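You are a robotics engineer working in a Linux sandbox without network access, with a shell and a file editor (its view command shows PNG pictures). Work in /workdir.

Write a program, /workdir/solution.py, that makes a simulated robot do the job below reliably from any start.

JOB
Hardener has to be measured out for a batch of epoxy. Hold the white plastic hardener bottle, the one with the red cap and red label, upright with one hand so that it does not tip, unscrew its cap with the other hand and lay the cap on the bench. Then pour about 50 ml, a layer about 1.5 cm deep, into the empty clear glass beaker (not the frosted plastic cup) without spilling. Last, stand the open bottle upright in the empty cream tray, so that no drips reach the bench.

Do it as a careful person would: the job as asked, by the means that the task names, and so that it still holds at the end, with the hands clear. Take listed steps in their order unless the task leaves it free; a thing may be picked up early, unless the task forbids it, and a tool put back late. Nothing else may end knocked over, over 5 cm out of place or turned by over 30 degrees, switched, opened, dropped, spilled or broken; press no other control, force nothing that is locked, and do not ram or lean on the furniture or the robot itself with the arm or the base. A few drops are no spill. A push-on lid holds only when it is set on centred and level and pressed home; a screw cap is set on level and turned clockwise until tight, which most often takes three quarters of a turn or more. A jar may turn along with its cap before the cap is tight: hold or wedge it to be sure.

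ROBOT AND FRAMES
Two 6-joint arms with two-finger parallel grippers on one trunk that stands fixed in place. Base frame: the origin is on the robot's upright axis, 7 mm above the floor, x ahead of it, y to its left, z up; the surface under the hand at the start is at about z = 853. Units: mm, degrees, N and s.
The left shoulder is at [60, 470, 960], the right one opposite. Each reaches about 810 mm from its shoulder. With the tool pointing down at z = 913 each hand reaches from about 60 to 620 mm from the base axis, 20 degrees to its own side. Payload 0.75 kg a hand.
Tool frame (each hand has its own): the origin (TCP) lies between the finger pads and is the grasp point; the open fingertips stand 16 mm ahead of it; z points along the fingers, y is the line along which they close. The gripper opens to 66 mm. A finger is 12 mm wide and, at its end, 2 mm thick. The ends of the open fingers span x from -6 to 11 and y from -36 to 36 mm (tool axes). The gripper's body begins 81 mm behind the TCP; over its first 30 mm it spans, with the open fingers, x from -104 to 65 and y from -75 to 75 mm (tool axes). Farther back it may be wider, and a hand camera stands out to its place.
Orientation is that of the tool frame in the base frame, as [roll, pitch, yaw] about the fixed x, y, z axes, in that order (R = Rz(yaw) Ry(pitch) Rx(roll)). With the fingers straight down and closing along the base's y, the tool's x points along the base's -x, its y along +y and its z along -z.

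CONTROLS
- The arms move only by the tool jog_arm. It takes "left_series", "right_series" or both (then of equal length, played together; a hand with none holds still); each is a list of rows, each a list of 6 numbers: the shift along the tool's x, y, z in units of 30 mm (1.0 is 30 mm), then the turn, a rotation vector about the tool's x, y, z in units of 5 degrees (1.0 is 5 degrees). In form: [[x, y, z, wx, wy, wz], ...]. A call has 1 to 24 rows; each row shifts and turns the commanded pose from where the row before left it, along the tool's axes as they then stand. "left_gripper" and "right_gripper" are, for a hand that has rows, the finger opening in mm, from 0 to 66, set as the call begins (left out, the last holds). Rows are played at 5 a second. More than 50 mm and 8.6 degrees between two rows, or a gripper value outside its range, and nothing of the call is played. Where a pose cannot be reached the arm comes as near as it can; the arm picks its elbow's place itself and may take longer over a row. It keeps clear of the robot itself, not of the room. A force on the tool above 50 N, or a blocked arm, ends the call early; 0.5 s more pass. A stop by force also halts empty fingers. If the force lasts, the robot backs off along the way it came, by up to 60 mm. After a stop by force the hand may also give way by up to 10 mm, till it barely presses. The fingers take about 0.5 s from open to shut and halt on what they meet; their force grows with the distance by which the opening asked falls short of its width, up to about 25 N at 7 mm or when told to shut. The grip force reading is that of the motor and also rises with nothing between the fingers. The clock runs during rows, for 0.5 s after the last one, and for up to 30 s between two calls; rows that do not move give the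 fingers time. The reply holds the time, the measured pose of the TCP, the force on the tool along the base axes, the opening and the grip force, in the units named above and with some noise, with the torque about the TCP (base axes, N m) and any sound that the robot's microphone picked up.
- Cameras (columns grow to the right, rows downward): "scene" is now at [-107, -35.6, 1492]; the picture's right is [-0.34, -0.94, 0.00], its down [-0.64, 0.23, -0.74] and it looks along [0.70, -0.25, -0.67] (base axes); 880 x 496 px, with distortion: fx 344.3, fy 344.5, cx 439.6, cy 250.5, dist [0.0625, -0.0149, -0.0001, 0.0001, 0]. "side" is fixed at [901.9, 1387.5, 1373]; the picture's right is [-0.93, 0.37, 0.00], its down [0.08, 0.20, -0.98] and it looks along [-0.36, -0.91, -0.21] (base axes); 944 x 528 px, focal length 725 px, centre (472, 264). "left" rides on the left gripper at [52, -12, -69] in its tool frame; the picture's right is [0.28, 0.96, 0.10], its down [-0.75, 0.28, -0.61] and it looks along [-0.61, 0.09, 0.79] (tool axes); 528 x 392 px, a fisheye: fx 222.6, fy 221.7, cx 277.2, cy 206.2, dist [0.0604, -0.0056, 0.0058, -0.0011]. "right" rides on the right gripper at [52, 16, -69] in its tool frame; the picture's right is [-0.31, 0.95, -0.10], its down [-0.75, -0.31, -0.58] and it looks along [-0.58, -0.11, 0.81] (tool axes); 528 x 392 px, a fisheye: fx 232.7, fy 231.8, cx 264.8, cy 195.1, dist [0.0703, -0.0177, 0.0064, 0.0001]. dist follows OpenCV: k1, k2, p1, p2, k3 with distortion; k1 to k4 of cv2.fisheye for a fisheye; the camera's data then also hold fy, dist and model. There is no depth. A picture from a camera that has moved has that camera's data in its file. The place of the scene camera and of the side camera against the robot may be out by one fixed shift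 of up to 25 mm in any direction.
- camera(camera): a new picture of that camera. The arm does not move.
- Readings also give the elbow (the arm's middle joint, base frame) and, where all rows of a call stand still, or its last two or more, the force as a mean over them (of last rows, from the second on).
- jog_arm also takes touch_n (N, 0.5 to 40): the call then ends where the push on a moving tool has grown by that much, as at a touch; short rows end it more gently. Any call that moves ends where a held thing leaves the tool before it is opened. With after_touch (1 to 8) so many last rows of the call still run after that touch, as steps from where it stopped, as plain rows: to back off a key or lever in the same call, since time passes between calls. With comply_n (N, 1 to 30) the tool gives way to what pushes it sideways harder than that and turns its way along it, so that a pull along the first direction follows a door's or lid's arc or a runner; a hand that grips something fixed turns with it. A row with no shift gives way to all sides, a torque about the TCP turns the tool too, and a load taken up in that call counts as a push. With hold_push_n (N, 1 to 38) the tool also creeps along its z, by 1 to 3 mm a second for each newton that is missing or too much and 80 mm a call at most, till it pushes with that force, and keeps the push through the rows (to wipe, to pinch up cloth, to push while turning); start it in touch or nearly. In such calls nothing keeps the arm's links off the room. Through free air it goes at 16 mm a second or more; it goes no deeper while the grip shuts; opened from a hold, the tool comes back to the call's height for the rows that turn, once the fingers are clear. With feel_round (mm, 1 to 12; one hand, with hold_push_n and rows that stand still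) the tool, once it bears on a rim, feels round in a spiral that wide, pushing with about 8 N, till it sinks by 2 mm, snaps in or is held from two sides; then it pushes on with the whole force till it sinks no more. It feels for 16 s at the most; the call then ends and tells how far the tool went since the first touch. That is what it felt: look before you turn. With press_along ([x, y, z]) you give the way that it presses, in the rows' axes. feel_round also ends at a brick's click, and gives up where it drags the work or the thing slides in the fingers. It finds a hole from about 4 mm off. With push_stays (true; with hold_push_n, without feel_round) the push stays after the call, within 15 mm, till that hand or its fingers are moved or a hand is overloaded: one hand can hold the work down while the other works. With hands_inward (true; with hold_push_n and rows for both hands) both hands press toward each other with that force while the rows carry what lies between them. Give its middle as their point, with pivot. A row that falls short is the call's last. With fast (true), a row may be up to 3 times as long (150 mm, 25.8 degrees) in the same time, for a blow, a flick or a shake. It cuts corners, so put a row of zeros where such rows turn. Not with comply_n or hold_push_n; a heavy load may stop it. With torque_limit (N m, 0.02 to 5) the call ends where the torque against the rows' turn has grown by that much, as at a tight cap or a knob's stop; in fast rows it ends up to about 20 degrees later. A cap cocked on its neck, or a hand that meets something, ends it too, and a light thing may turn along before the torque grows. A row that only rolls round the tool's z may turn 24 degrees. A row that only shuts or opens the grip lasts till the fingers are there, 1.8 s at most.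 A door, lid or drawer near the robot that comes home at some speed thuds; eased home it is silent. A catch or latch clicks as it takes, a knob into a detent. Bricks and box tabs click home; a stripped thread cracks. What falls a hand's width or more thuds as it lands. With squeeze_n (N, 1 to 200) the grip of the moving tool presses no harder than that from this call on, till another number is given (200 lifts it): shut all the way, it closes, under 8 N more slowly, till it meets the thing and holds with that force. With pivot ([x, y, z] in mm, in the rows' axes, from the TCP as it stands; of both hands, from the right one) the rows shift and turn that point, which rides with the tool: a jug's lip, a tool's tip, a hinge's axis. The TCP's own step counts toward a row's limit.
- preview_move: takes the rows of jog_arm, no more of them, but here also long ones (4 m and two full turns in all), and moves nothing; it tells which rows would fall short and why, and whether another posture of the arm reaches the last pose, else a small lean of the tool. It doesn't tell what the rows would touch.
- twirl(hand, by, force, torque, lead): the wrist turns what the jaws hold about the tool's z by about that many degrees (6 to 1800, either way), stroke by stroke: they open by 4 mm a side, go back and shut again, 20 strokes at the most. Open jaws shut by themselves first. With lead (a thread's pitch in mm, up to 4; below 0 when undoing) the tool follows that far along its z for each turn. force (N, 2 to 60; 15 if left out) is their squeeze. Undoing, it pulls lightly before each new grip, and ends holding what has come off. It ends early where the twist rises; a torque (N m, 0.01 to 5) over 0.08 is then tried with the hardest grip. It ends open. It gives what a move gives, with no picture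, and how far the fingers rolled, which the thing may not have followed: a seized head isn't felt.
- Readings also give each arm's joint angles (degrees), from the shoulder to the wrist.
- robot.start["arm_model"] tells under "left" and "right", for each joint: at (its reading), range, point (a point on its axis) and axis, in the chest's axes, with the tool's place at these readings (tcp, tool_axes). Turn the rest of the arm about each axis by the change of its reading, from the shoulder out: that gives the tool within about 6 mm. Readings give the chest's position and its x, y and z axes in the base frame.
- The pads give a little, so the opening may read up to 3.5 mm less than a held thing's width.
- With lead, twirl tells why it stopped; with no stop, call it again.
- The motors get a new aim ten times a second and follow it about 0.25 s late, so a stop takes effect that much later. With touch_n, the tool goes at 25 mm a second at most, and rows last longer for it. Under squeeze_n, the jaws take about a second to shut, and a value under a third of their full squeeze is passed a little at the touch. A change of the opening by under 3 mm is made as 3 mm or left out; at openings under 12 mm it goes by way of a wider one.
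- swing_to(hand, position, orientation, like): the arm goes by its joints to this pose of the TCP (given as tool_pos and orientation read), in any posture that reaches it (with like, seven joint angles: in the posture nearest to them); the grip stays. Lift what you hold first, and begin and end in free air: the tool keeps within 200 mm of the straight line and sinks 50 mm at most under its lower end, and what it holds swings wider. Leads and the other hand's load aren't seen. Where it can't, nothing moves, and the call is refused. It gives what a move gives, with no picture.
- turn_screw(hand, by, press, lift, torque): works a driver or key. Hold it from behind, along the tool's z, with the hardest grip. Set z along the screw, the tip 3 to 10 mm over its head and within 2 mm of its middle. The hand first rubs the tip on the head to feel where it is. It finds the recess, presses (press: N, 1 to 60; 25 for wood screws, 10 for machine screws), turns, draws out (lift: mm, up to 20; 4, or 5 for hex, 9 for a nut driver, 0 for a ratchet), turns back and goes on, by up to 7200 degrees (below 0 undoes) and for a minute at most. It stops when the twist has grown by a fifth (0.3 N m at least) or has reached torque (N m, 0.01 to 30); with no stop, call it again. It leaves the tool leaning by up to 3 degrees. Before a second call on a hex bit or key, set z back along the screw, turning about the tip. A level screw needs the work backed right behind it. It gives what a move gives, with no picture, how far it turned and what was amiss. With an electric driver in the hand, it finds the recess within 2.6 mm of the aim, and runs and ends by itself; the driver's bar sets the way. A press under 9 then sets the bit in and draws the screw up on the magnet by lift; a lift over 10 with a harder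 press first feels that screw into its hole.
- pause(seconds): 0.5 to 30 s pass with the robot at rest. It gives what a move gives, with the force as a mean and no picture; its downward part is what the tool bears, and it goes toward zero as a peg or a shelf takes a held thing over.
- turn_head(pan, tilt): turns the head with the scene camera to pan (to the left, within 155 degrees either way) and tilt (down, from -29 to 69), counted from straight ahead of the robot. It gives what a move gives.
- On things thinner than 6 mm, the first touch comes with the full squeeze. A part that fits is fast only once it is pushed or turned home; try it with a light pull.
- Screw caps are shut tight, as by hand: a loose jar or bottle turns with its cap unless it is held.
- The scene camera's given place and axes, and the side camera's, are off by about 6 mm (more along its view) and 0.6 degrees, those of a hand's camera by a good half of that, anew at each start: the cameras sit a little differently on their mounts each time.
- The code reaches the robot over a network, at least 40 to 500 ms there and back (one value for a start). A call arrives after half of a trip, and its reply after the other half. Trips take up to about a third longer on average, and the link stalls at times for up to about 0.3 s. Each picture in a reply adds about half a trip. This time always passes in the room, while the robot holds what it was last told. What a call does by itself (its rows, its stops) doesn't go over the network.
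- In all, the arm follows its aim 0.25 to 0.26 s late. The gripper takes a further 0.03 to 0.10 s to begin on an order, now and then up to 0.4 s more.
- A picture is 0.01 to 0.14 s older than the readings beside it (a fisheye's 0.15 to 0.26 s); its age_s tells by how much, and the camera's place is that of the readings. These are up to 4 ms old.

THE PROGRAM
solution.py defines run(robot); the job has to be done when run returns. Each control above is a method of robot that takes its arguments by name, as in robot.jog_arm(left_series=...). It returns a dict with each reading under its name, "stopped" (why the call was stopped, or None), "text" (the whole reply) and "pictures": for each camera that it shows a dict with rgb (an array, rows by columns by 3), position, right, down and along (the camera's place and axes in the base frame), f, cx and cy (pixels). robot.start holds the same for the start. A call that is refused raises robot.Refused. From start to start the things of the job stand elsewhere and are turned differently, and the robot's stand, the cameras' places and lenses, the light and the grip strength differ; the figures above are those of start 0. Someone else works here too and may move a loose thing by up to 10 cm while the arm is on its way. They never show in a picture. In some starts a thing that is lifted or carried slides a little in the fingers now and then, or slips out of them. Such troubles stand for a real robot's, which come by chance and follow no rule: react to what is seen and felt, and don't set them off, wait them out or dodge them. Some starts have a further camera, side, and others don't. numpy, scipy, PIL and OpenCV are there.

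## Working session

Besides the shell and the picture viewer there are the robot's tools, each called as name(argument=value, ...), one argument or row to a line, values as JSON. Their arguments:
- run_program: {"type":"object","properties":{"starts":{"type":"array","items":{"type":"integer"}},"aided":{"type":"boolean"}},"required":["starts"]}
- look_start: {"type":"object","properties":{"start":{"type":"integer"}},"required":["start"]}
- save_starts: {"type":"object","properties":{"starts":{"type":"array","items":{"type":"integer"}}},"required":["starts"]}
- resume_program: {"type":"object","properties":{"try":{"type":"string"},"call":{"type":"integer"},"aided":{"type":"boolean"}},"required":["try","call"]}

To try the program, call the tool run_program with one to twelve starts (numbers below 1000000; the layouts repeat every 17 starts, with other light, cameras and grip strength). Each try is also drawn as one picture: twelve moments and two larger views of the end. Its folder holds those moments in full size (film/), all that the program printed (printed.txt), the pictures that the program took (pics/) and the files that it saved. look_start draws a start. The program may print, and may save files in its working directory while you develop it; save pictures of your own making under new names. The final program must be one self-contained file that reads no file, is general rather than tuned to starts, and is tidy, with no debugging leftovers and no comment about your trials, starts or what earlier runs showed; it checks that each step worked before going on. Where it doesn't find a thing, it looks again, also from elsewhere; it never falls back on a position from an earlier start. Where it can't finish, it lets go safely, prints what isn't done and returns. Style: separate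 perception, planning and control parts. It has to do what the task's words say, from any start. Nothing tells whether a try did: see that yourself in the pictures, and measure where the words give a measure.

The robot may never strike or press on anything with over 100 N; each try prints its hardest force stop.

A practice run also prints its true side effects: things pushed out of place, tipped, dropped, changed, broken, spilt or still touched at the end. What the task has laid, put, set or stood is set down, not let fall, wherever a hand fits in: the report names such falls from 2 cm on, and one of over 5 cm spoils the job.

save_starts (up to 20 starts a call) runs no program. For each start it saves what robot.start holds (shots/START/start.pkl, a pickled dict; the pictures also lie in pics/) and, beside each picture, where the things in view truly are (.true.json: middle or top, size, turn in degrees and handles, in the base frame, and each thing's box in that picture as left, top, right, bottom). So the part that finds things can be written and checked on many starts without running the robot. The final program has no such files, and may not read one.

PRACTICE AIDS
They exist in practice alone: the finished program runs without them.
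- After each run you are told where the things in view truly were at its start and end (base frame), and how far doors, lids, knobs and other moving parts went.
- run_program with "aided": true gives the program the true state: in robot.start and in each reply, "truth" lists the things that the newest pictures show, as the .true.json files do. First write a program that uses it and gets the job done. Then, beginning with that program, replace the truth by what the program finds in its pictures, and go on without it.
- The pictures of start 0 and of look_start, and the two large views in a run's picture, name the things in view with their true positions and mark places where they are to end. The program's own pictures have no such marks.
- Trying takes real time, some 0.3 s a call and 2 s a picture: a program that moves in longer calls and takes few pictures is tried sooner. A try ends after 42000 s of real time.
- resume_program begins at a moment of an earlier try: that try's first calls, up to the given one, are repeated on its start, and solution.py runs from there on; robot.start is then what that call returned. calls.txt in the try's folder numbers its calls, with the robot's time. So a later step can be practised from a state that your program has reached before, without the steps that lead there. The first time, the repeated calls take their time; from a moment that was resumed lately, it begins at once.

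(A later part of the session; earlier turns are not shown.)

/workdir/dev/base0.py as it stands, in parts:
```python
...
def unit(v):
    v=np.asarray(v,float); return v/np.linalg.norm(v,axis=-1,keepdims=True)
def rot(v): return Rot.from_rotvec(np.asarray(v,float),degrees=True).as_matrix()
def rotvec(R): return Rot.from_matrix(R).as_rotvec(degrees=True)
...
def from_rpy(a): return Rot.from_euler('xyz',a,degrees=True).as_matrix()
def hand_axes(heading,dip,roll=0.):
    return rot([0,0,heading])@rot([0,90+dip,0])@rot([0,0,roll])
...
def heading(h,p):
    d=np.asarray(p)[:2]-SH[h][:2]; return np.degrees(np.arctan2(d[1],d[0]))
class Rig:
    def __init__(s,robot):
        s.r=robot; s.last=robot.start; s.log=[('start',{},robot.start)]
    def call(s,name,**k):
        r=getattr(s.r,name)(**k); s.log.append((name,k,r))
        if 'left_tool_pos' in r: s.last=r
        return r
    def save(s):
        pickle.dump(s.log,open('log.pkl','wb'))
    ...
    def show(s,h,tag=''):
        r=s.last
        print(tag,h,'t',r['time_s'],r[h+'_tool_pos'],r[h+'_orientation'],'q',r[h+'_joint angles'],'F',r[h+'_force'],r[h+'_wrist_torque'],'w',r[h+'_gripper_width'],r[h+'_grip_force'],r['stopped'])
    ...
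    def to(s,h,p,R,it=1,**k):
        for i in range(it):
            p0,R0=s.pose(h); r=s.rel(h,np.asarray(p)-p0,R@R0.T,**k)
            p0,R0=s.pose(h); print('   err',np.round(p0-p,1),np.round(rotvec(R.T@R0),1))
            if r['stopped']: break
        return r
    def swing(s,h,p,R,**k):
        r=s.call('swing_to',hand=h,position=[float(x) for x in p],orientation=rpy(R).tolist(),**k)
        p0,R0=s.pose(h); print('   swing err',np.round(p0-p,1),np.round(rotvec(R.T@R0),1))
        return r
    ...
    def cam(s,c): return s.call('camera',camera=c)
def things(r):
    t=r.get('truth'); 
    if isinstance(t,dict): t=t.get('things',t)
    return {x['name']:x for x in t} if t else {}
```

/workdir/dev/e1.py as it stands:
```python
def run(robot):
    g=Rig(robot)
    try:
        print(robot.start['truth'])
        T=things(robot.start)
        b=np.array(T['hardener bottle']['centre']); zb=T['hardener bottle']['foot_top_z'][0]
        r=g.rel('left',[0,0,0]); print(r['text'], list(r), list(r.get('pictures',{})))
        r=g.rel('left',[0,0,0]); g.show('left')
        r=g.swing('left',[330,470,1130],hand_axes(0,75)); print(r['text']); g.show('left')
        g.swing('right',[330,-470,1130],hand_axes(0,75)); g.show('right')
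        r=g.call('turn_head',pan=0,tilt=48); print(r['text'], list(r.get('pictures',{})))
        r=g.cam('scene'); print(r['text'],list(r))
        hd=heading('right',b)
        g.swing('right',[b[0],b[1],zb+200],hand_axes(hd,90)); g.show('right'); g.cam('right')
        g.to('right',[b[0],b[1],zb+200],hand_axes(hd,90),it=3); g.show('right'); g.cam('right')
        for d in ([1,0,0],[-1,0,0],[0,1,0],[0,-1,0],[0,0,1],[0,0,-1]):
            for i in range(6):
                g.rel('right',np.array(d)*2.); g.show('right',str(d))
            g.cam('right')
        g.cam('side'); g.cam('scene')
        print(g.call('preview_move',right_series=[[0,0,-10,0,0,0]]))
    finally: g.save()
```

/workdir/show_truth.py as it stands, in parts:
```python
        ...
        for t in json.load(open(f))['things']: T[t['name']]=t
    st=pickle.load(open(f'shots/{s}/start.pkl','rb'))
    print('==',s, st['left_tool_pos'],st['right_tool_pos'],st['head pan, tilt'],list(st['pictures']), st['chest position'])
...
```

```bash
cd /workdir/runs/003_start4; ls . pics | head -50; grep -v "^\[{" printed.txt | cut -c1-260 | head -150 | grep -v "^\[[-01]" ; grep "^\[[-01]" printed.txt | cut -c1-175; tail -1 printed.txt | cut -c1-500
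```

```text
.:
calls.txt
film
film.png
log.pkl
pics
printed.txt
solution.py

pics:
000_left.json
000_left.png
000_right.json
000_right.png
000_scene.json
000_scene.png
000_side.json
000_side.png
007_scene.json
007_scene.png
009_right.json
009_right.png
014_right.json
014_right.png
022_right.json
022_right.png
031_right.json
031_right.png
039_right.json
039_right.png
047_right.json
047_right.png
056_right.json
056_right.png
064_right.json
064_right.png
066_side.json
066_side.png
067_scene.json
067_scene.png
time_s: 1.1
left_tool_pos: [268.5, 109.6, 1159.3]
left_orientation: [179.5, -0.3, 179.9]
left_force: [-6.8, 11.2, -11.5]
left_mean force: [-6.48, 9.73, -10.94]
left_wrist_torque: [-0.38, -0.29, 0.03]
left_gripper_width: 66.0
left_grip_force: 0.1
left_joint angles: [59.9, 17.9, 0.0, 46.0, 0.1, 116.7, 59.8]
left_elbow: [135.1, 341.0, 1227.0]
right_tool_pos: [264.8, -118.7, 1159.2]
right_orientation: [-179.3, -0.4, -179.9]
right_force: [-5.3, -9.6, -10.1]
right_mean force: [-5.4, -8.85, -9.89]
right_wrist_torque: [0.34, -0.19, 0.0]
right_gripper_width: 66.0
right_grip_force: 0.1
right_joint angles: [59.8, 15.3, 0.0, 50.0, 0.1, 115.5, 59.6]
right_elbow: [129.2, -352.0, 1234.1]
left joints allow a turn about the tool's z of: [230.0, -110.0]
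chest position: [-0.2, 0.0, 959.9]
chest axes: [[1.0, 0.0, 0.0], [0.0, 1.0, 0.0], [0.0, 0.0, 1.0]]
head pan, tilt: [-3.3, 54.6] ['stopped', 'text', 'time_s', 'left_tool_pos', 'left_orientation', 'left_force', 'left_mean force', 'left_wrist_torque', 'left_gripper_width', 'left_grip_force', 'left_joint angles', 'left_elbow', 'right_tool_pos', 'right_orientati
 left t 2.3 [268.5, 109.6, 1159.3] [179.5, -0.3, 179.9] q [59.9, 17.9, 0.0, 46.0, 0.1, 116.7, 59.8] F [-6.9, 9.9, -11.3] [-0.29, -0.28, 0.1] w 66.0 0.0 None
   swing err [ 2.9 -1.7 -5.9] [ 0.1  1.8 -0.1]
time_s: 4.5
left_tool_pos: [332.9, 468.3, 1124.1]
left_orientation: [-179.9, 13.2, -179.9]
left_force: [10.2, -0.9, 8.9]
left_wrist_torque: [-0.1, 0.39, 0.01]
left_gripper_width: 66.0
left_grip_force: 0.1
left_joint angles: [0.4, -23.8, 0.0, 102.3, -0.1, 88.4, 0.5]
left_elbow: [-6.8, 471.2, 1258.9]
right_tool_pos: [264.8, -118.7, 1159.2]
right_orientation: [-179.3, -0.4, -179.9]
right_force: [-5.4, -8.9, -10.6]
right_wrist_torque: [0.34, -0.17, 0.0]
right_gripper_width: 66.0
right_grip_force: 0.1
right_joint angles: [59.8, 15.3, 0.0, 50.0, 0.1, 115.5, 59.6]
right_elbow: [129.2, -352.0, 1234.1]
chest position: [-0.2, 0.0, 959.9]
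chest axes: [[1.0, 0.0001, 0.0], [-0.0001, 1.0, 0.0], [0.0, 0.0, 1.0]]
head pan, tilt: [-3.3, 54.6]
 left t 4.5 [332.9, 468.3, 1124.1] [-179.9, 13.2, -179.9] q [0.4, -23.8, 0.0, 102.3, -0.1, 88.4, 0.5] F [10.2, -0.9, 8.9] [-0.1, 0.39, 0.01] w 66.0 0.1 None
   swing err [ 3.4  0.7 -5.8] [-0.   1.8 -0. ]
 right t 6.7 [333.4, -469.3, 1124.2] [180.0, 13.2, -180.0] q [0.1, -23.7, 0.0, 102.1, 0.0, 88.4, 0.0] F [10.6, 1.2, 9.1] [-0.07, 0.38, -0.06] w 66.0 0.1 None
time_s: 8.1
left_tool_pos: [332.7, 468.7, 1123.8]
left_orientation: [-179.9, 13.2, -179.9]
left_force: [10.3, -1.0, 8.1]
left_wrist_torque: [-0.05, 0.38, -0.01]
left_gripper_width: 66.0
left_grip_force: 0.1
left_joint angles: [0.3, -23.8, 0.0, 102.3, -0.1, 88.3, 0.4]
left_elbow: [-6.9, 470.1, 1258.1]
right_tool_pos: [333.4, -469.8, 1123.7]
right_orientation: [179.9, 13.2, -180.0]
right_force: [11.9, 2.1, 10.2]
right_wrist_torque: [-0.08, 0.4, -0.06]
right_gripper_width: 66.0
right_grip_force: 0.0
right_joint angles: [0.0, -23.7, 0.0, 102.2, 0.1, 88.3, -0.1]
right_elbow: [-6.0, -470.1, 1259.1]
chest position: [-0.2, 0.0, 959.9]
chest axes: [[1.0, 0.0, 0.0], [0.0, 1.0, 0.0], [0.0, 0.0, 1.0]]
head pan, tilt: [0.0, 47.9] []
taken ['stopped', 'text', 'taken', 'truth', 'pictures']
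   swing err [-0.1 -2.1 -5.9] [0.1 0.7 0.1]
 right t 10.5 [391.9, -158.1, 1052.1] [-179.9, -0.7, -136.7] q [43.3, 20.3, 0.0, 63.8, -0.1, 96.7, 0.0] F [-15.8, -15.0, -9.8] [0.3, -0.18, 0.0] w 66.0 0.1 None
   err [-0.1  0.  -2.2] [0.1 0.4 0. ]
   err [-0.4  0.3 -1.2] [0.1 0.4 0. ]
   err [-0.8  0.8 -1. ] [-0.1  0.3 -0.1]
 right t 14.7 [391.2, -155.2, 1057.0] [179.9, -0.3, -136.5] q [43.5, 20.4, 0.0, 62.6, 0.1, 97.3, 0.0] F [-8.4, -7.1, -6.8] [-0.18, 0.07, -0.01] w 66.0 0.0 None
{'stopped': None, 'text': 'right hand would fall short: row 1 (row 1: joint 5 at its end (1 is at the shoulder); short by 204.0 mm and 0.0 degrees; no clear posture reaches the last pose from here)', 'right hand would fall short': 'row 1 (row 1: joint 5 at its
[1, 0, 0] right t 16.3 [393.1, -154.1, 1060.4] [179.9, 0.3, -136.6] q [43.4, 20.4, 0.0, 62.0, 0.1, 97.3, 0.0] F [-14.3, -13.3, -9.7] [0.11, -0.27, -0.07] w 66.0 0.1 None
[1, 0, 0] right t 17.6 [395.9, -155.1, 1061.6] [179.9, 0.6, -136.6] q [43.1, 20.6, 0.0, 61.5, 0.1, 97.4, -0.3] F [-16.5, -14.2, -10.3] [0.22, -0.33, -0.03] w 66.0 0.1 None
[1, 0, 0] right t 18.8 [397.3, -154.7, 1061.5] [179.9, 0.6, -136.6] q [43.0, 21.0, 0.0, 60.9, 0.1, 97.6, -0.4] F [-16.0, -13.5, -11.1] [0.18, -0.34, -0.04] w 66.0 0.1 None
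[1, 0, 0] right t 20.1 [399.9, -154.7, 1061.3] [179.9, 0.6, -136.7] q [42.8, 21.4, 0.0, 60.2, 0.2, 97.8, -0.6] F [-17.1, -15.1, -11.1] [0.19, -0.34, -0.09] w 66.0 0.0 None
[1, 0, 0] right t 21.3 [401.5, -154.7, 1062.5] [179.9, 0.6, -136.7] q [42.6, 21.7, 0.0, 59.6, 0.2, 98.2, -0.7] F [-16.7, -15.0, -11.1] [0.16, -0.37, -0.07] w 66.0 0.0 None
[1, 0, 0] right t 22.5 [403.7, -154.7, 1061.9] [179.8, 0.6, -136.7] q [42.5, 22.1, 0.0, 59.2, 0.2, 98.2, -0.9] F [-16.5, -14.6, -10.6] [0.17, -0.35, -0.04] w 66.0 0.0 None
[-1, 0, 0] right t 24.2 [403.8, -154.8, 1062.0] [179.8, 0.6, -136.7] q [42.5, 22.1, 0.0, 59.1, 0.2, 98.3, -0.9] F [-11.0, -9.0, -5.9] [0.09, -0.23, -0.02] w 66.0 0.2 None
[-1, 0, 0] right t 25.4 [403.3, -154.9, 1060.8] [179.8, 0.4, -136.7] q [42.5, 22.1, 0.0, 59.3, 0.2, 98.3, -0.9] F [4.3, 3.3, 4.1] [-0.18, 0.1, 0.06] w 66.0 0.1 None
[-1, 0, 0] right t 26.6 [401.4, -154.3, 1058.4] [179.8, 0.1, -136.6] q [42.7, 22.1, 0.0, 59.8, 0.2, 98.1, -0.7] F [10.7, 7.2, 7.5] [-0.35, 0.22, -0.01] w 66.0 0.1 None
[-1, 0, 0] right t 27.9 [399.9, -154.2, 1054.2] [179.8, -0.4, -136.6] q [42.8, 22.1, 0.0, 60.6, 0.2, 97.8, -0.6] F [14.5, 11.7, 8.1] [-0.28, 0.22, 0.05] w 66.0 0.2 None
[-1, 0, 0] right t 29.1 [398.2, -154.0, 1050.1] [179.8, -0.9, -136.6] q [43.0, 22.1, 0.0, 61.4, 0.2, 97.5, -0.4] F [17.1, 14.1, 7.6] [-0.31, 0.21, 0.02] w 66.0 0.0 None
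[-1, 0, 0] right t 30.3 [396.1, -153.0, 1047.9] [179.8, -1.2, -136.5] q [43.2, 22.1, 0.0, 61.8, 0.2, 97.4, -0.2] F [18.0, 16.3, 8.1] [-0.29, 0.23, 0.02] w 66.0 0.1 None
[0, 1, 0] right t 32.0 [395.5, -152.0, 1048.0] [179.8, -1.2, -136.5] q [43.4, 22.1, 0.0, 61.8, 0.2, 97.4, -0.1] F [6.8, 5.2, -0.5] [-0.1, 0.03, 0.01] w 66.0 0.1 None
[0, 1, 0] right t 33.3 [394.6, -150.9, 1048.6] [179.8, -1.1, -136.5] q [43.6, 22.1, 0.0, 61.7, 0.2, 97.4, 0.1] F [-4.0, -4.3, -8.8] [0.12, -0.17, 0.03] w 66.0 0.1 None
[0, 1, 0] right t 34.5 [394.1, -148.6, 1051.7] [179.8, -0.6, -136.6] q [43.8, 22.1, 0.0, 61.0, 0.2, 97.5, 0.4] F [-6.9, -7.0, -8.9] [0.21, -0.32, 0.03] w 66.0 0.1 None
[0, 1, 0] right t 35.8 [393.7, -146.8, 1054.9] [179.8, -0.2, -136.6] q [44.0, 22.1, 0.0, 60.5, 0.2, 97.7, 0.5] F [-9.8, -9.7, -10.2] [0.24, -0.3, 0.05] w 66.0 0.1 None
[0, 1, 0] right t 37.0 [393.7, -145.2, 1058.4] [179.8, 0.2, -136.6] q [44.1, 22.1, 0.0, 59.8, 0.2, 98.0, 0.7] F [-11.5, -12.9, -10.4] [0.2, -0.31, 0.0] w 66.0 0.1 None
[0, 1, 0] right t 38.2 [393.1, -144.3, 1061.0] [179.8, 0.4, -136.6] q [44.3, 22.1, 0.0, 59.3, 0.2, 98.2, 0.9] F [-12.9, -14.9, -10.5] [0.24, -0.31, 0.06] w 66.0 0.0 None
[0, -1, 0] right t 39.9 [393.1, -144.3, 1061.0] [179.8, 0.4, -136.6] q [44.3, 22.1, 0.0, 59.3, 0.2, 98.3, 0.9] F [3.8, 4.0, 5.1] [-0.2, 0.16, 0.02] w 66.0 0.1 None
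[0, -1, 0] right t 41.2 [392.7, -144.9, 1058.6] [179.8, 0.1, -136.6] q [44.3, 22.1, 0.0, 59.7, 0.2, 98.2, 0.9] F [9.4, 9.2, 7.7] [-0.31, 0.22, -0.02] w 66.0 0.0 None
[0, -1, 0] right t 42.4 [393.2, -146.2, 1055.3] [179.8, -0.2, -136.7] q [44.1, 22.1, 0.0, 60.4, 0.2, 97.8, 0.8] F [10.9, 11.0, 8.5] [-0.3, 0.27, -0.02] w 66.0 0.0 None
[0, -1, 0] right t 43.7 [393.2, -148.0, 1052.7] [179.8, -0.6, -136.7] q [44.0, 22.1, 0.0, 60.9, 0.2, 97.7, 0.6] F [12.9, 14.5, 7.7] [-0.24, 0.17, -0.08] w 66.0 0.0 None
[0, -1, 0] right t 44.9 [394.0, -149.5, 1050.6] [179.8, -0.8, -136.6] q [43.7, 22.1, 0.0, 61.3, 0.2, 97.5, 0.4] F [15.0, 15.4, 8.4] [-0.33, 0.2, -0.03] w 66.0 0.1 None
[0, -1, 0] right t 46.2 [394.5, -151.0, 1048.4] [179.8, -1.1, -136.6] q [43.6, 22.1, 0.0, 61.7, 0.2, 97.3, 0.1] F [16.9, 16.7, 7.7] [-0.26, 0.19, -0.05] w 66.0 0.0 None
[0, 0, 1] right t 47.9 [394.8, -151.6, 1048.4] [179.8, -1.2, -136.6] q [43.5, 22.1, 0.0, 61.7, 0.2, 97.4, 0.1] F [10.3, 10.5, 0.8] [0.15, -0.25, -0.03] w 66.0 0.0 None
[0, 0, 1] right t 49.1 [393.9, -152.5, 1048.3] [179.8, -1.5, -136.6] q [43.5, 22.1, 0.0, 61.7, 0.2, 97.7, 0.1] F [2.3, 3.1, -5.8] [0.22, -0.3, -0.05] w 66.0 0.0 None
[0, 0, 1] right t 50.4 [393.8, -152.5, 1050.8] [179.8, -1.4, -136.6] q [43.5, 22.1, 0.0, 61.3, 0.2, 98.2, 0.1] F [-1.6, -0.7, -8.9] [0.17, -0.29, -0.08] w 66.0 0.0 None
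[0, 0, 1] right t 51.6 [393.7, -152.9, 1053.9] [179.8, -1.4, -136.6] q [43.5, 22.1, 0.0, 60.7, 0.2, 98.7, 0.1] F [-2.6, -1.0, -9.3] [0.24, -0.36, -0.02] w 66.0 0.0 None
[0, 0, 1] right t 52.9 [393.5, -152.8, 1054.7] [179.8, -1.5, -136.6] q [43.5, 22.1, 0.0, 60.5, 0.2, 99.0, 0.1] F [-1.4, -1.4, -9.3] [0.24, -0.31, -0.07] w 66.0 0.1 None
[0, 0, 1] right t 54.1 [393.2, -152.9, 1056.9] [179.8, -1.4, -136.6] q [43.5, 22.1, 0.0, 60.1, 0.2, 99.3, 0.1] F [-2.7, -1.3, -8.9] [0.23, -0.33, -0.02] w 66.0 0.0 None
[0, 0, -1] right t 55.8 [393.6, -153.2, 1056.9] [179.8, -1.4, -136.6] q [43.4, 22.1, 0.0, 60.1, 0.2, 99.3, 0.0] F [3.7, 3.5, -3.3] [-0.21, 0.1, -0.06] w 66.0 0.0 None
[0, 0, -1] right t 57.0 [394.2, -153.1, 1056.7] [179.8, -1.3, -136.6] q [43.4, 22.1, 0.0, 60.1, 0.2, 99.2, 0.0] F [10.2, 9.0, 3.5] [-0.28, 0.27, -0.01] w 66.0 0.0 None
[0, 0, -1] right t 58.2 [395.0, -152.2, 1056.6] [179.8, -0.9, -136.6] q [43.4, 22.1, 0.0, 60.1, 0.2, 98.8, 0.0] F [16.4, 15.3, 8.5] [-0.32, 0.24, -0.02] w 66.0 0.1 None
[0, 0, -1] right t 59.5 [395.2, -152.2, 1053.7] [179.8, -1.0, -136.6] q [43.4, 22.1, 0.0, 60.7, 0.2, 98.3, 0.0] F [17.2, 16.3, 7.6] [-0.34, 0.26, -0.05] w 66.0 0.0 None
[0, 0, -1] right t 60.7 [395.0, -152.0, 1051.1] [179.8, -1.1, -136.6] q [43.4, 22.1, 0.0, 61.2, 0.2, 97.9, 0.0] F [17.5, 17.3, 7.7] [-0.32, 0.24, -0.04] w 66.0 0.1 None
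[0, 0, -1] right t 62.0 [395.3, -151.8, 1048.8] [179.8, -1.2, -136.6] q [43.4, 22.1, 0.0, 61.7, 0.2, 97.5, 0.0] F [18.0, 17.9, 8.3] [-0.31, 0.28, -0.05] w 66.0 0.1 None
{'stopped': None, 'text': 'right hand would fall short: row 1 (row 1: joint 5 at its end (1 is at the shoulder); short by 204.0 mm and 0.0 degrees; no clear posture reaches the last pose from here)', 'right hand would fall short': 'row 1 (row 1: joint 5 at its end (1 is at the shoulder); short by 204.0 mm and 0.0 degrees; no clear posture reaches the last pose from here)', 'truth': [{'name': 'hardener bottle', 'centre': [392.0, -156.0, 932.0], 'size': [60.0, 60.0, 148.0], 'yaw': -50.0, 'tilt': 0
```

View /workdir/runs/003_start4/film.png

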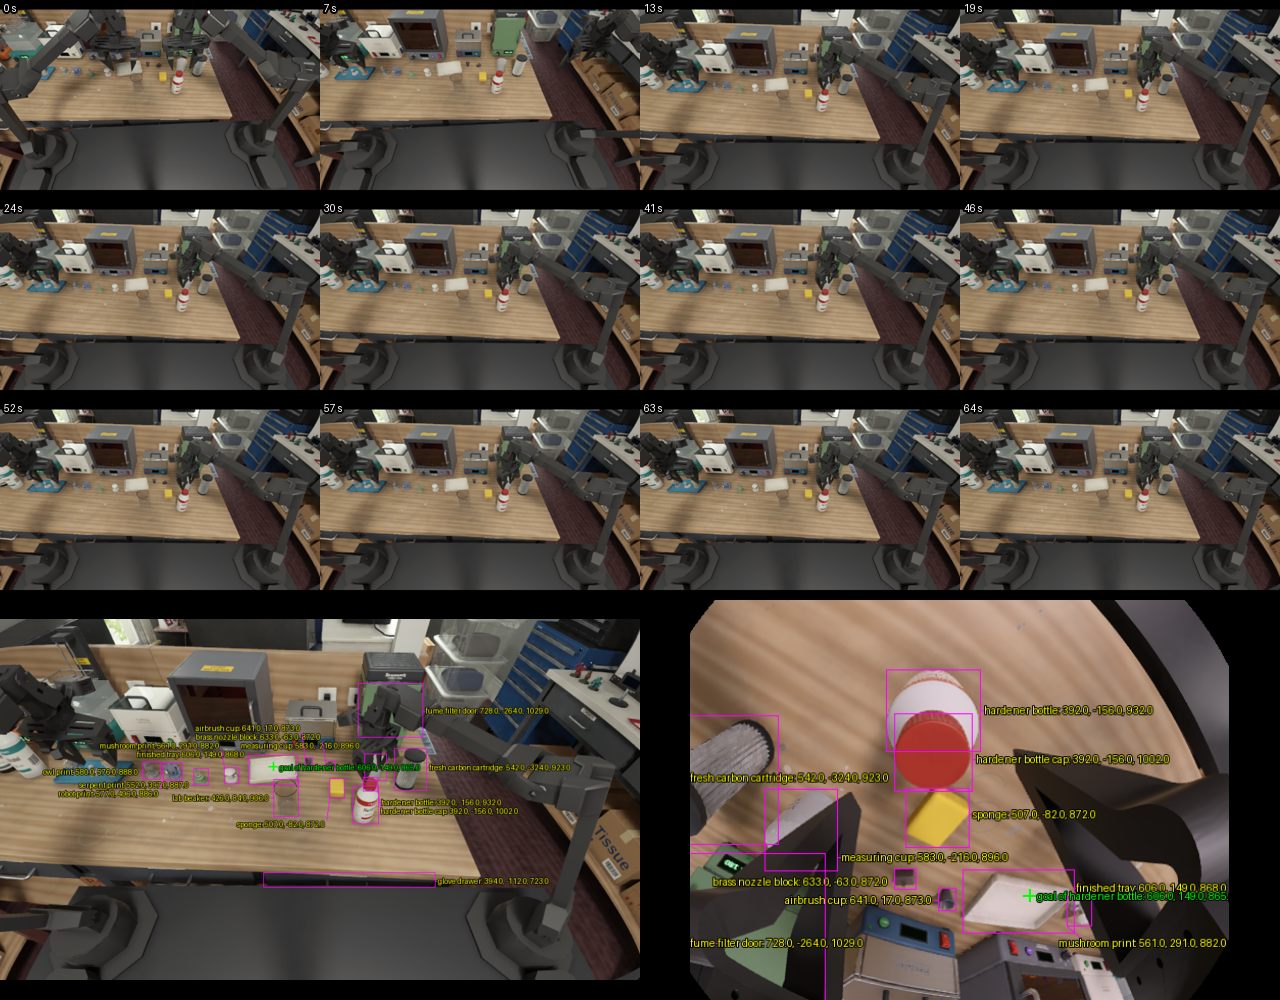

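```bash
cd /workdir; cat > dev/camlib.py <<'E'
import numpy as np, cv2
class View:
    def __init__(s,p):
        s.rgb=np.asarray(p['rgb']); s.pos=np.array(p['position'],float)
        A=np.array([p['right'],p['down'],p['along']],float).T
        u,_,vt=np.linalg.svd(A); s.R=u@vt
        s.f=np.array([p['f'],p.get('fy',p['f'])]); s.c=np.array([p['cx'],p['cy']])
        s.fish=p.get('model')=='fisheye'; s.k=np.array(p.get('dist',np.zeros(5)),float)
    def project(s,P):
        X=(np.asarray(P,float)-s.pos)@s.R; k=s.k
        if s.fish:
            r=np.maximum(np.hypot(X[...,0],X[...,1]),1e-9); t=np.arctan2(r,X[...,2]); t2=t*t
            xy=X[...,:2]*(t*(1+t2*(k[0]+t2*(k[1]+t2*(k[2]+t2*k[3]))))/r)[...,None]
        else:
            x,y=X[...,0]/X[...,2],X[...,1]/X[...,2]; r2=x*x+y*y; g=1+r2*(k[0]+r2*(k[1]+r2*k[4]))
            xy=np.stack([x*g+2*k[2]*x*y+k[3]*(r2+2*x*x),y*g+k[2]*(r2+2*y*y)+2*k[3]*x*y],-1)
        return xy*s.f+s.c
    def rays(s,px):
        px=np.asarray(px,float); K=np.array([[s.f[0],0,s.c[0]],[0,s.f[1],s.c[1]],[0,0,1]])
        u=(cv2.fisheye.undistortPoints if s.fish else cv2.undistortPoints)(px.reshape(-1,1,2),K,s.k).reshape(-1,2)
        d=np.c_[u,np.ones(len(u))]@s.R.T
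        return (d/np.linalg.norm(d,axis=1,keepdims=True)).reshape(px.shape[:-1]+(3,))
E
cat > dev/prof.py <<'E'
import sys; sys.path.insert(0,'dev')
from camlib import *
import pickle,json
out=[]
for s,name in [(10,'hardener bottle'),(4,'hardener bottle'),(15,'hardener bottle'),(4,'lab beaker')]:
    st=pickle.load(open(f'shots/{s}/start.pkl','rb')); v=View(st['pictures']['side'])
    T={t['name']:t for t in json.load(open(f'shots/{s}/pics/000_side.true.json'))['things']}
    t=T[name]; b=np.array(t['centre']); b[2]=t['foot_top_z'][0]
    d=b-v.pos; d/=np.linalg.norm(d); u=np.cross(d,[0,0,1]); u/=np.linalg.norm(u)
    print(np.degrees(np.arcsin(-d[2])),np.linalg.norm(b-v.pos))
    S=5
    X,Z=np.meshgrid(np.arange(-45,45,1/S),np.arange(175,-30,-1/S))
    px=v.project(b+X[...,None]*u+Z[...,None]*np.array([0,0,1.])).astype(np.float32)
    im=cv2.remap(v.rgb,px[...,0],px[...,1],cv2.INTER_CUBIC)
    for z in range(-20,175,10):
        y=(175-z)*S; cv2.line(im,(0,y),(12,y),(0,255,0),1); cv2.putText(im,str(z),(14,y+4),0,0.4,(0,255,0))
    out.append(im)
cv2.imwrite('pics/z.png',np.hstack(out)[...,::-1])
E
python3 dev/prof.py
cat > dev/fr.py <<'E'
import sys; sys.path.insert(0,'dev')
from base0 import *
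np.set_printoptions(precision=2,suppress=True,linewidth=200)
log=pickle.load(open('runs/003_start4/log.pkl','rb'))
M=log[0][2]['arm_model']['right']; idx=[0,1,3,4,5,6]
def fk(q):
    R=np.eye(3);t=np.zeros(3);ax=[];pt=[]
    for j,i in enumerate(idx):
        a=unit(M['axis'][i]);p=np.array(M['point'][i])+[0,0,960]
        ax.append(R@a);pt.append(R@p+t)
        Q=rot(a*(q[j]-M['at'][i])); t=t+R@(p-Q@p); R=R@Q
    p=R@(np.array(M['tcp'])+[0,0,960])+t
    J=np.array([np.r_[np.cross(a,p-c)*np.pi/180,a] for a,c in zip(ax,pt)]).T
    return p,R@np.array(M['tool_axes']).T,J
def ik(p,R,q):
    for i in range(20):
        p0,R0,J=fk(q); q=q+np.linalg.solve(J,np.r_[p-p0,rotvec(R@R0.T)])
    return q
cmd=None
for n,(name,k,r) in enumerate(log):
    if name=='swing_to' and k['hand']=='right': cmd=[np.array(k['position']),from_rpy(k['orientation'])]
    elif name=='jog_arm' and 'right_series' in k:
        for row in k['right_series']:
            cmd=[cmd[0]+cmd[1]@np.array(row[:3])*30,cmd[1]@rot(np.array(row[3:])*5)]
    else: continue
    if n%2: continue
    q=np.array(r['right_joint angles'])[idx]; p,R,J=fk(q)
    qq=ik(np.array(r['right_tool_pos']),from_rpy(r['right_orientation']),q)
    qc=ik(*cmd,q); tau=J[:3].T@np.array(r['right_force'])*180/np.pi/1000+J[3:].T@np.array(r['right_wrist_torque'])
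    print(n,p-r['right_tool_pos'],qc-qq,tau)
E
python3 dev/fr.py
```

```text
43.53961303843457 621.900731628449
40.879010124208534 717.0754911444121
36.43157325358181 776.6109579448388
31.02694255078893 910.4823227279045
4 [-0.02 -0.26  0.26] [-0.18 -1.57  0.36  0.04 -0.59 -0.17] [ 0.26 -0.36 -4.13  0.16 -2.1   0.04]
10 [0.21 0.07 0.41] [-0.02 -0.58 -0.9   0.3  -0.02 -0.09] [-0.32  1.66  4.57 -0.15  2.97  0.  ]
14 [-0.12 -0.23 -0.27] [-0.07 -0.32 -0.62  0.21  0.04 -0.15] [0.39 2.14 6.14 0.11 3.97 0.03]
16 [-0.07  0.3   0.35] [-0.11 -0.36 -0.61  0.22  0.07 -0.29] [ 0.18  2.45  6.5  -0.    4.2   0.09]
18 [-0.34  0.24 -0.74] [-0.08 -0.34 -0.53  0.12 -0.02 -0.27] [ 0.15  2.34  6.19 -0.04  4.04  0.04]
20 [-0.5   0.28 -0.32] [ 0.1  -0.72  0.08  0.12 -0.26 -0.09] [0.36 1.08 3.71 0.06 2.61 0.02]
22 [-0.09  0.16 -0.35] [ 0.19 -1.39  0.44  0.11 -0.45  0.1 ] [-0.93 -1.84 -3.84 -0.49 -2.15  0.01]
24 [-0.32 -0.01 -0.33] [ 0.24 -2.17  0.06  0.11 -0.28  0.14] [-0.62 -1.16 -5.54 -0.35 -4.03 -0.02]
28 [-0.43  0.05 -0.38] [ 0.19 -1.86 -0.72  0.09 -0.01  0.19] [-0.13  3.34  3.36 -0.1   0.93 -0.03]
30 [-0.04 -0.06 -0.48] [ 0.11 -1.14 -0.65  0.08  0.09  0.01] [-0.02  3.05  4.86 -0.07  2.36 -0.05]
32 [-0.02  0.28 -0.36] [ 0.19 -0.46 -0.54  0.08 -0.1   0.09] [-0.7   2.53  5.78 -0.37  3.55 -0.06]
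34 [-0.27  0.03 -0.36] [ 0.01 -0.81  0.01  0.08 -0.3  -0.09] [ 0.11 -1.57 -2.12  0.02 -0.85 -0.02]
36 [-0.16 -0.12 -0.36] [-0.17 -1.5  -0.    0.09 -0.19 -0.37] [ 0.12 -2.07 -4.6   0.04 -2.68  0.02]
38 [ 0.2  -0.2  -0.32] [-0.17 -2.13  0.06  0.09 -0.24 -0.27] [ 0.31 -1.58 -5.66  0.05 -3.89  0.03]
42 [ 0.07  0.35 -0.05] [-0.09 -2.36 -0.79  0.1   0.15 -0.19] [ 0.25  2.64  0.69  0.08 -1.16  0.05]
44 [-0.17  0.33 -0.45] [-0.07 -2.22 -0.71  0.1   0.02 -0.17] [0.47 3.62 2.71 0.13 0.04 0.02]
46 [ 0.03  0.05 -0.34] [-0.12 -2.09 -1.1   0.1   0.29 -0.21] [0.4  3.42 2.65 0.11 0.13 0.02]
48 [ 0.18 -0.24 -0.34] [-0.06 -2.18 -0.57  0.1  -0.15 -0.15] [-0.06  2.23  0.37 -0.09 -0.82  0.06]
50 [ 0.05 -0.04 -0.08] [-0.03 -2.29  0.32  0.1  -0.43 -0.12] [-0.11 -1.37 -5.67 -0.1  -4.05  0.02]
52 [ 0.07 -0.22 -0.28] [-0.04 -2.44  0.26  0.1  -0.42 -0.14] [ 0.2  -0.93 -5.92  0.04 -4.49  0.04]
```

View /workdir/pics/z.png

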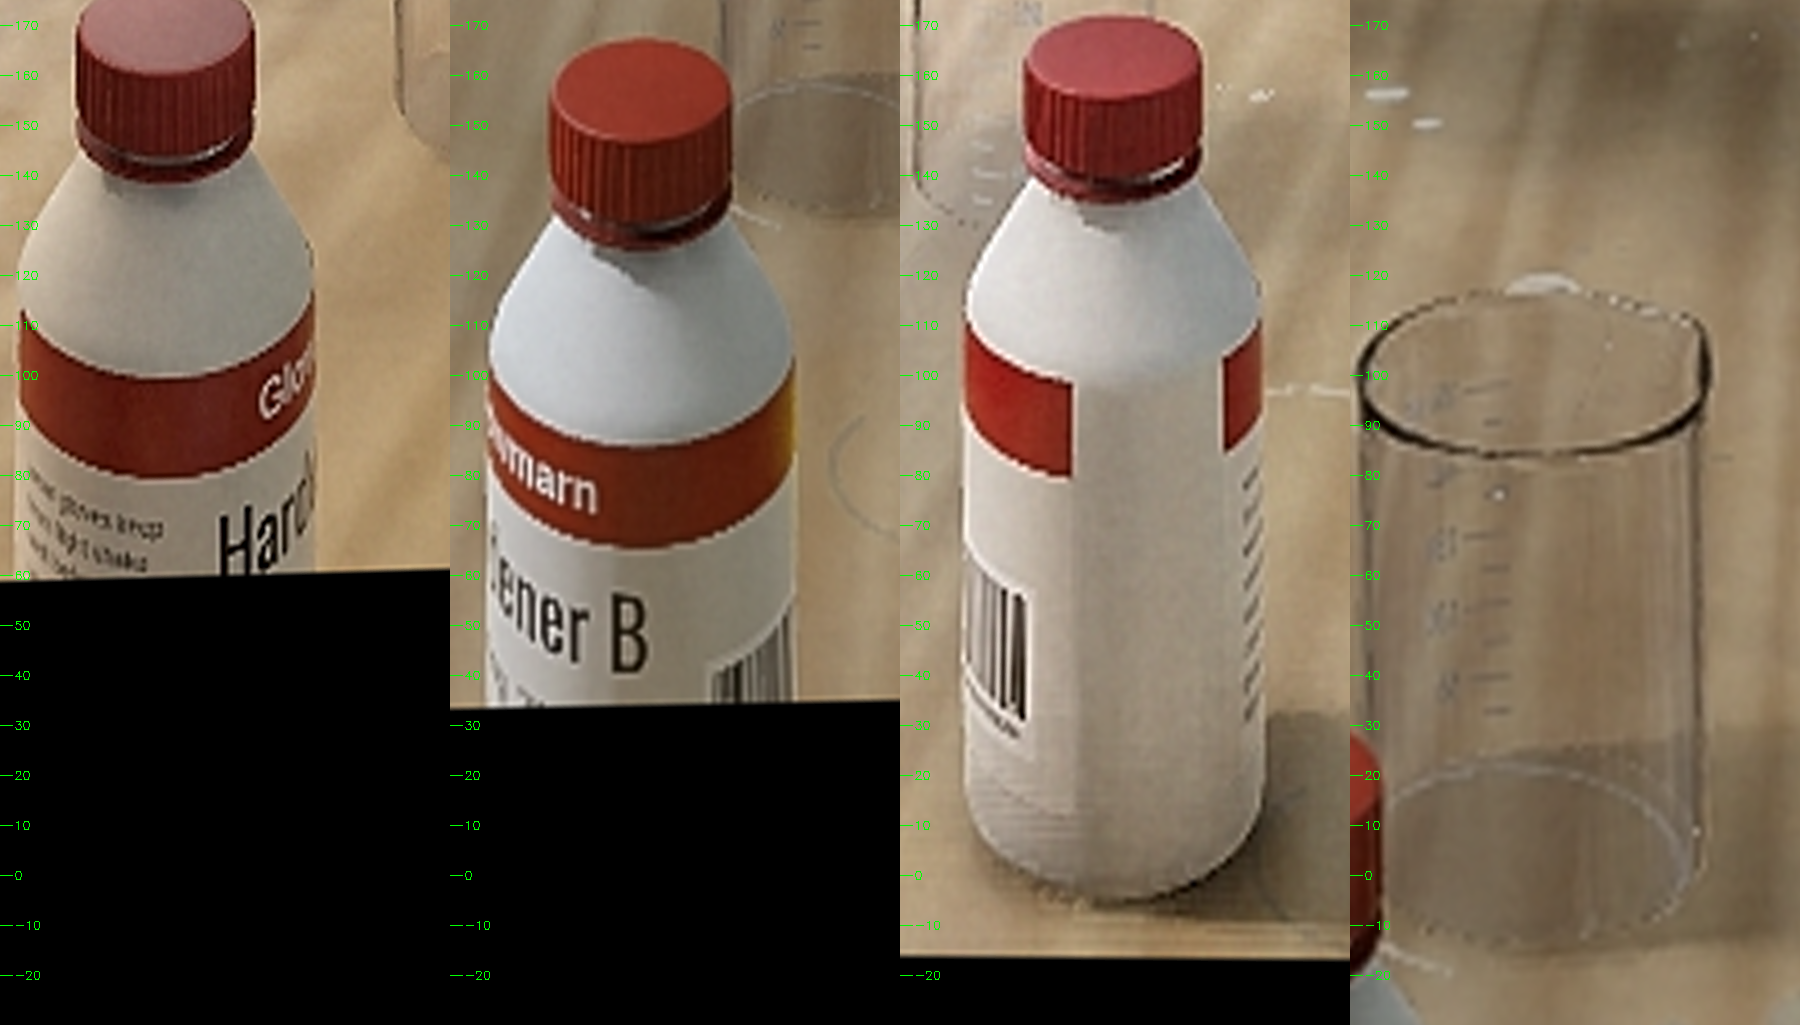

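```bash
cd /workdir/dev; python3 - <<'E'
import pickle
log=pickle.load(open('../runs/003_start4/log.pkl','rb'))
for name,k,r in log:
    if name=='camera' and k['camera']=='right':
        print([t for t in r['truth']][:3]); break
print(log[0][2]['truth'][0])
E
python3 - <<'E'
s=open('base0.py').read()
s=s.replace("class Rig:","import builtins\n_L=open('dev.txt','w') if __name__!='base0' else None\ndef print(*a): builtins.print(*a,file=_L,flush=True)\nclass Rig:")
open('base0.py','w').write(s)
E
cat > e2.py <<'E'
def run(robot):
    g=Rig(robot)
    try:
        T=things(robot.start)
        b=np.array(T['hardener bottle']['centre']); zb=T['hardener bottle']['foot_top_z'][0]; b[2]=zb
        k=np.array(T['lab beaker']['centre']); k[2]=zb
        g.swing('left',[330,470,1130],hand_axes(0,75))
        g.swing('right',[330,-470,1130],hand_axes(0,75))
        g.call('turn_head',pan=0,tilt=48); g.cam('scene')
        hd=heading('right',b)
        for roll in (0,90,-90):
            try:
                g.swing('right',b+[0,0,200],hand_axes(hd,90,roll)); g.show('right'); g.cam('right')
            except robot.Refused as e: print(e)
        hd=heading('right',k); u=np.array([np.cos(np.radians(hd)),np.sin(np.radians(hd)),0])
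        g.swing('right',k-u*130+[0,0,230],hand_axes(hd,70)); g.cam('right')
        g.swing('right',[330,-470,1130],hand_axes(0,75))
        hd=heading('left',k); u=np.array([np.cos(np.radians(hd)),np.sin(np.radians(hd)),0])
        for dip,roll,z in ((80,0,200),(45,0,170),(45,90,170),(45,-90,170),(20,-90,170),(20,90,170),(20,170,200),(20,0,150)):
            try:
                g.swing('left',k-u*80+[0,0,z],hand_axes(hd,dip,roll)); g.show('left'); g.cam('left')
            except robot.Refused as e: print(e)
        hd=heading('left',b); u=np.array([np.cos(np.radians(hd)),np.sin(np.radians(hd)),0])
        g.swing('left',b-u*70+[0,0,180],hand_axes(hd,15)); g.show('left')
        g.to('left',b-u*70+[0,0,90],hand_axes(hd,15)); g.show('left'); g.cam('left'); g.cam('scene'); g.cam('side')
    finally: g.save()
E
cat base0.py e2.py > ../solution.py
```

```text
[{'name': 'hardener bottle', 'centre': [392.0, -156.0, 932.0], 'size': [60.0, 60.0, 148.0], 'yaw': -50.0, 'tilt': 0, 'foot_top_z': [858.0, 1006.0]}, {'name': 'resin bench', 'top': [562.0, 376.0, 858.0], 'size': [1500.0, 600.0], 'yaw': -92.0}, {'name': 'lab beaker', 'centre': [426.0, 84.0, 906.0], 'size': [75.0, 71.0, 95.0], 'yaw': -149.0, 'tilt': 0, 'foot_top_z': [858.0, 953.0]}]
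{'name': 'hardener bottle', 'centre': [392.0, -156.0, 932.0], 'size': [60.0, 60.0, 148.0], 'yaw': -50.0, 'tilt': 0, 'foot_top_z': [858.0, 1006.0]}
```

run_program(
  starts=[4,13,8],
  aided=true,
)

```text
start 4: the program ran to its end; ended at 49 s after 34 calls; force stops 0; side effects: none; picture: runs/004_start4/film.png
truly, at the start (base frame, mm): hardener bottle middle [392.0, -156.0, 932.0], turned -50.0 degrees; resin bench top [562.0, 376.0, 858.0], turned -92.0 degrees; lab beaker middle [426.0, 84.0, 906.0], turned -149.0 degrees; finished tray middle [606.0, 149.0, 868.0], turned -80.0 degrees; hardener bottle cap middle [392.0, -156.0, 1002.0], turned -50.0 degrees; sponge middle [507.0, -82.0, 872.0]; fresh carbon cartridge middle [542.0, -324.0, 923.0], turned -92.0 degrees; measuring cup middle [583.0, -216.0, 896.0], turned -42.0 degrees; mushroom print middle [561.0, 291.0, 882.0], turned -49.0 degrees
truly, at the end (base frame, mm): hardener bottle middle [392.0, -156.0, 932.0], turned -50.0 degrees; resin bench top [562.0, 376.0, 858.0], turned -92.0 degrees; lab beaker middle [426.0, 84.0, 906.0], turned -149.0 degrees; finished tray middle [606.0, 149.0, 868.0], turned -80.0 degrees; hardener bottle cap middle [392.0, -156.0, 1002.0], turned -50.0 degrees; sponge middle [507.0, -82.0, 872.0]; glove drawer middle [394.0, -112.0, 723.0], slid to 0.0 (shut 0.0, open 330.0); measuring cup middle [583.0, -216.0, 896.0], turned -42.0 degrees; fresh carbon cartridge middle [542.0, -324.0, 923.0], turned -92.0 degrees; brass nozzle block middle [633.0, -63.0, 872.0], turned -57.0 degrees; airbrush cup middle [641.0, 17.0, 873.0], turned -39.0 degrees; ultrasonic cleaner start key middle [732.0, -51.0, 894.0], slid to -0.0 (shut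 0.0, open 3.0); fume filter speed dial middle [727.0, -216.0, 894.0], turned to 0.0 degrees (shut 0.0, open 120.0); fume filter door middle [728.0, -264.0, 1029.0], turned to 0.0 degrees (shut 0.0, open 110.0); ultrasonic cleaner power switch middle [737.0, 74.0, 894.0], turned to -12.0 degrees (shut -12.0, open 12.0)
truly, parts that move: curing box door turns from 0 (shut) to 110 (open) degrees: 0 at the start, 0 to 0 on the way, 0 at the end; print drawer slides from 0 (shut) to 330 (open) mm: 0 at the start, 0 to 0 on the way, 0 at the end; curing box timer dial turns from 0 (shut) to 120 (open) degrees: 0 at the start, 0 to 0 on the way, 0 at the end; glove drawer slides from 0 (shut) to 330 (open) mm: 0 at the start, 0 to 0 on the way, 0 at the end; fume filter door turns from 0 (shut) to 110 (open) degrees: 0 at the start, 0 to 0 on the way, 0 at the end; fume filter speed dial turns from 0 (shut) to 120 (open) degrees: 0 at the start, 0 to 0 on the way, 0 at the end; curing box power switch turns from -12 (shut) to 12 (open) degrees: -12 at the start, -12 to -12 on the way, -12 at the end; curing box start key slides from 0 (shut) to 3 (open) mm: -0 at the start, -0 to -0 on the way, -0 at the end

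start 13: the program ran to its end; ended at 39 s after 34 calls; force stops 0; side effects: none; picture: runs/004_start13/film.png
truly, at the start (base frame, mm): hardener bottle middle [328.0, -195.0, 941.0], turned -163.0 degrees; resin bench top [552.0, 343.0, 867.0], turned -91.0 degrees; lab beaker middle [390.0, 119.0, 914.0], turned -159.0 degrees; finished tray middle [538.0, 64.0, 877.0], turned -174.0 degrees; hardener bottle cap middle [328.0, -195.0, 1011.0], turned -146.0 degrees; serpent print middle [501.0, 384.0, 896.0], turned -75.0 degrees; measuring cup middle [541.0, -217.0, 905.0], turned -91.0 degrees; sponge middle [508.0, -116.0, 881.0]; robot print middle [564.0, 463.0, 895.0], turned -61.0 degrees; fresh carbon cartridge middle [548.0, -357.0, 932.0], turned -91.0 degrees; owl print middle [566.0, 543.0, 897.0], turned -91.0 degrees; mushroom print middle [506.0, 261.0, 891.0], turned -59.0 degrees; tower print middle [563.0, 675.0, 900.0], turned -11.0 degrees; brass nozzle block middle [600.0, -104.0, 881.0], turned -56.0 degrees; airbrush cup middle [574.0, -28.0, 881.0], turned -91.0 degrees; curing box door middle [693.0, 282.0, 1051.0], turned to 0.0 degrees (shut 0.0, open 110.0)
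truly, at the end (base frame, mm): hardener bottle middle [328.0, -195.0, 941.0], turned -163.0 degrees; resin bench top [552.0, 343.0, 867.0], turned -91.0 degrees; lab beaker middle [390.0, 119.0, 914.0], turned -159.0 degrees; finished tray middle [538.0, 64.0, 877.0], turned -174.0 degrees; hardener bottle cap middle [328.0, -195.0, 1011.0], turned -146.0 degrees; sponge middle [508.0, -116.0, 881.0]; measuring cup middle [541.0, -217.0, 905.0], turned -91.0 degrees; glove drawer middle [396.0, -149.0, 731.0], slid to 0.0 (shut 0.0, open 330.0); airbrush cup middle [574.0, -28.0, 881.0], turned -91.0 degrees; brass nozzle block middle [600.0, -104.0, 881.0], turned -56.0 degrees; fresh carbon cartridge middle [548.0, -357.0, 932.0], turned -91.0 degrees; ultrasonic cleaner start key middle [732.0, -81.0, 903.0], slid to -0.0 (shut 0.0, open 3.0); fume filter speed dial middle [731.0, -246.0, 903.0], turned to 0.0 degrees (shut 0.0, open 120.0); mushroom print middle [506.0, 261.0, 891.0], turned -59.0 degrees; fume filter door middle [732.0, -293.0, 1038.0], turned to 0.0 degrees (shut 0.0, open 110.0)
truly, parts that move: curing box door turns from 0 (shut) to 110 (open) degrees: 0 at the start, 0 to 0 on the way, 0 at the end; print drawer slides from 0 (shut) to 330 (open) mm: 0 at the start, 0 to 0 on the way, 0 at the end; curing box timer dial turns from 0 (shut) to 120 (open) degrees: 0 at the start, 0 to 0 on the way, 0 at the end; glove drawer slides from 0 (shut) to 330 (open) mm: 0 at the start, 0 to 0 on the way, 0 at the end; curing box power switch turns from -12 (shut) to 12 (open) degrees: -12 at the start, -12 to -12 on the way, -12 at the end; curing box start key slides from 0 (shut) to 3 (open) mm: -0 at the start, -0 to -0 on the way, -0 at the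 end; ultrasonic cleaner start key slides from 0 (shut) to 3 (open) mm: -0 at the start, -0 to -0 on the way, -0 at the end; fume filter door turns from 0 (shut) to 110 (open) degrees: 0 at the start, 0 to 0 on the way, 0 at the end

start 8: the program ran to its end; ended at 46 s after 34 calls; force stops 0; side effects: none; picture: runs/004_start8/film.png
truly, at the start (base frame, mm): hardener bottle middle [295.0, -196.0, 930.0], turned -178.0 degrees; resin bench top [574.0, 351.0, 856.0], turned -93.0 degrees; lab beaker middle [398.0, 119.0, 903.0], turned 0.0 degrees; finished tray middle [583.0, 107.0, 866.0], turned -41.0 degrees; hardener bottle cap middle [295.0, -196.0, 999.0], turned -178.0 degrees; measuring cup middle [540.0, -208.0, 893.0], turned -93.0 degrees; sponge middle [512.0, -106.0, 870.0]; fresh carbon cartridge middle [542.0, -349.0, 921.0], turned -93.0 degrees; brass nozzle block middle [595.0, -100.0, 870.0], turned -52.0 degrees; airbrush cup middle [571.0, -10.0, 870.0], turned -100.0 degrees; serpent print middle [529.0, 333.0, 885.0], turned -67.0 degrees
truly, at the end (base frame, mm): hardener bottle middle [295.0, -196.0, 930.0], turned -178.0 degrees; resin bench top [574.0, 351.0, 856.0], turned -93.0 degrees; lab beaker middle [398.0, 119.0, 903.0], turned 0.0 degrees; finished tray middle [583.0, 107.0, 866.0], turned -41.0 degrees; hardener bottle cap middle [295.0, -196.0, 999.0], turned -178.0 degrees; sponge middle [512.0, -106.0, 870.0]; glove drawer middle [398.0, -134.0, 720.0], slid to 0.0 (shut 0.0, open 330.0); measuring cup middle [540.0, -208.0, 893.0], turned -93.0 degrees; fresh carbon cartridge middle [542.0, -349.0, 921.0], turned -93.0 degrees; airbrush cup middle [571.0, -10.0, 870.0], turned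 -100.0 degrees; brass nozzle block middle [595.0, -100.0, 870.0], turned -52.0 degrees; fume filter door middle [729.0, -292.0, 1027.0], turned to 0.0 degrees (shut 0.0, open 110.0)
truly, parts that move: print drawer slides from 0 (shut) to 330 (open) mm: 0 at the start, 0 to 0 on the way, 0 at the end; curing box door turns from 0 (shut) to 110 (open) degrees: 0 at the start, 0 to 0 on the way, 0 at the end; fume filter door turns from 0 (shut) to 110 (open) degrees: 0 at the start, 0 to 0 on the way, 0 at the end; glove drawer slides from 0 (shut) to 330 (open) mm: 0 at the start, 0 to 0 on the way, 0 at the end; curing box power switch turns from -12 (shut) to 12 (open) degrees: -12 at the start, -12 to -12 on the way, -12 at the end; curing box start key slides from 0 (shut) to 3 (open) mm: -0 at the start, -0 to -0 on the way, -0 at the end
```

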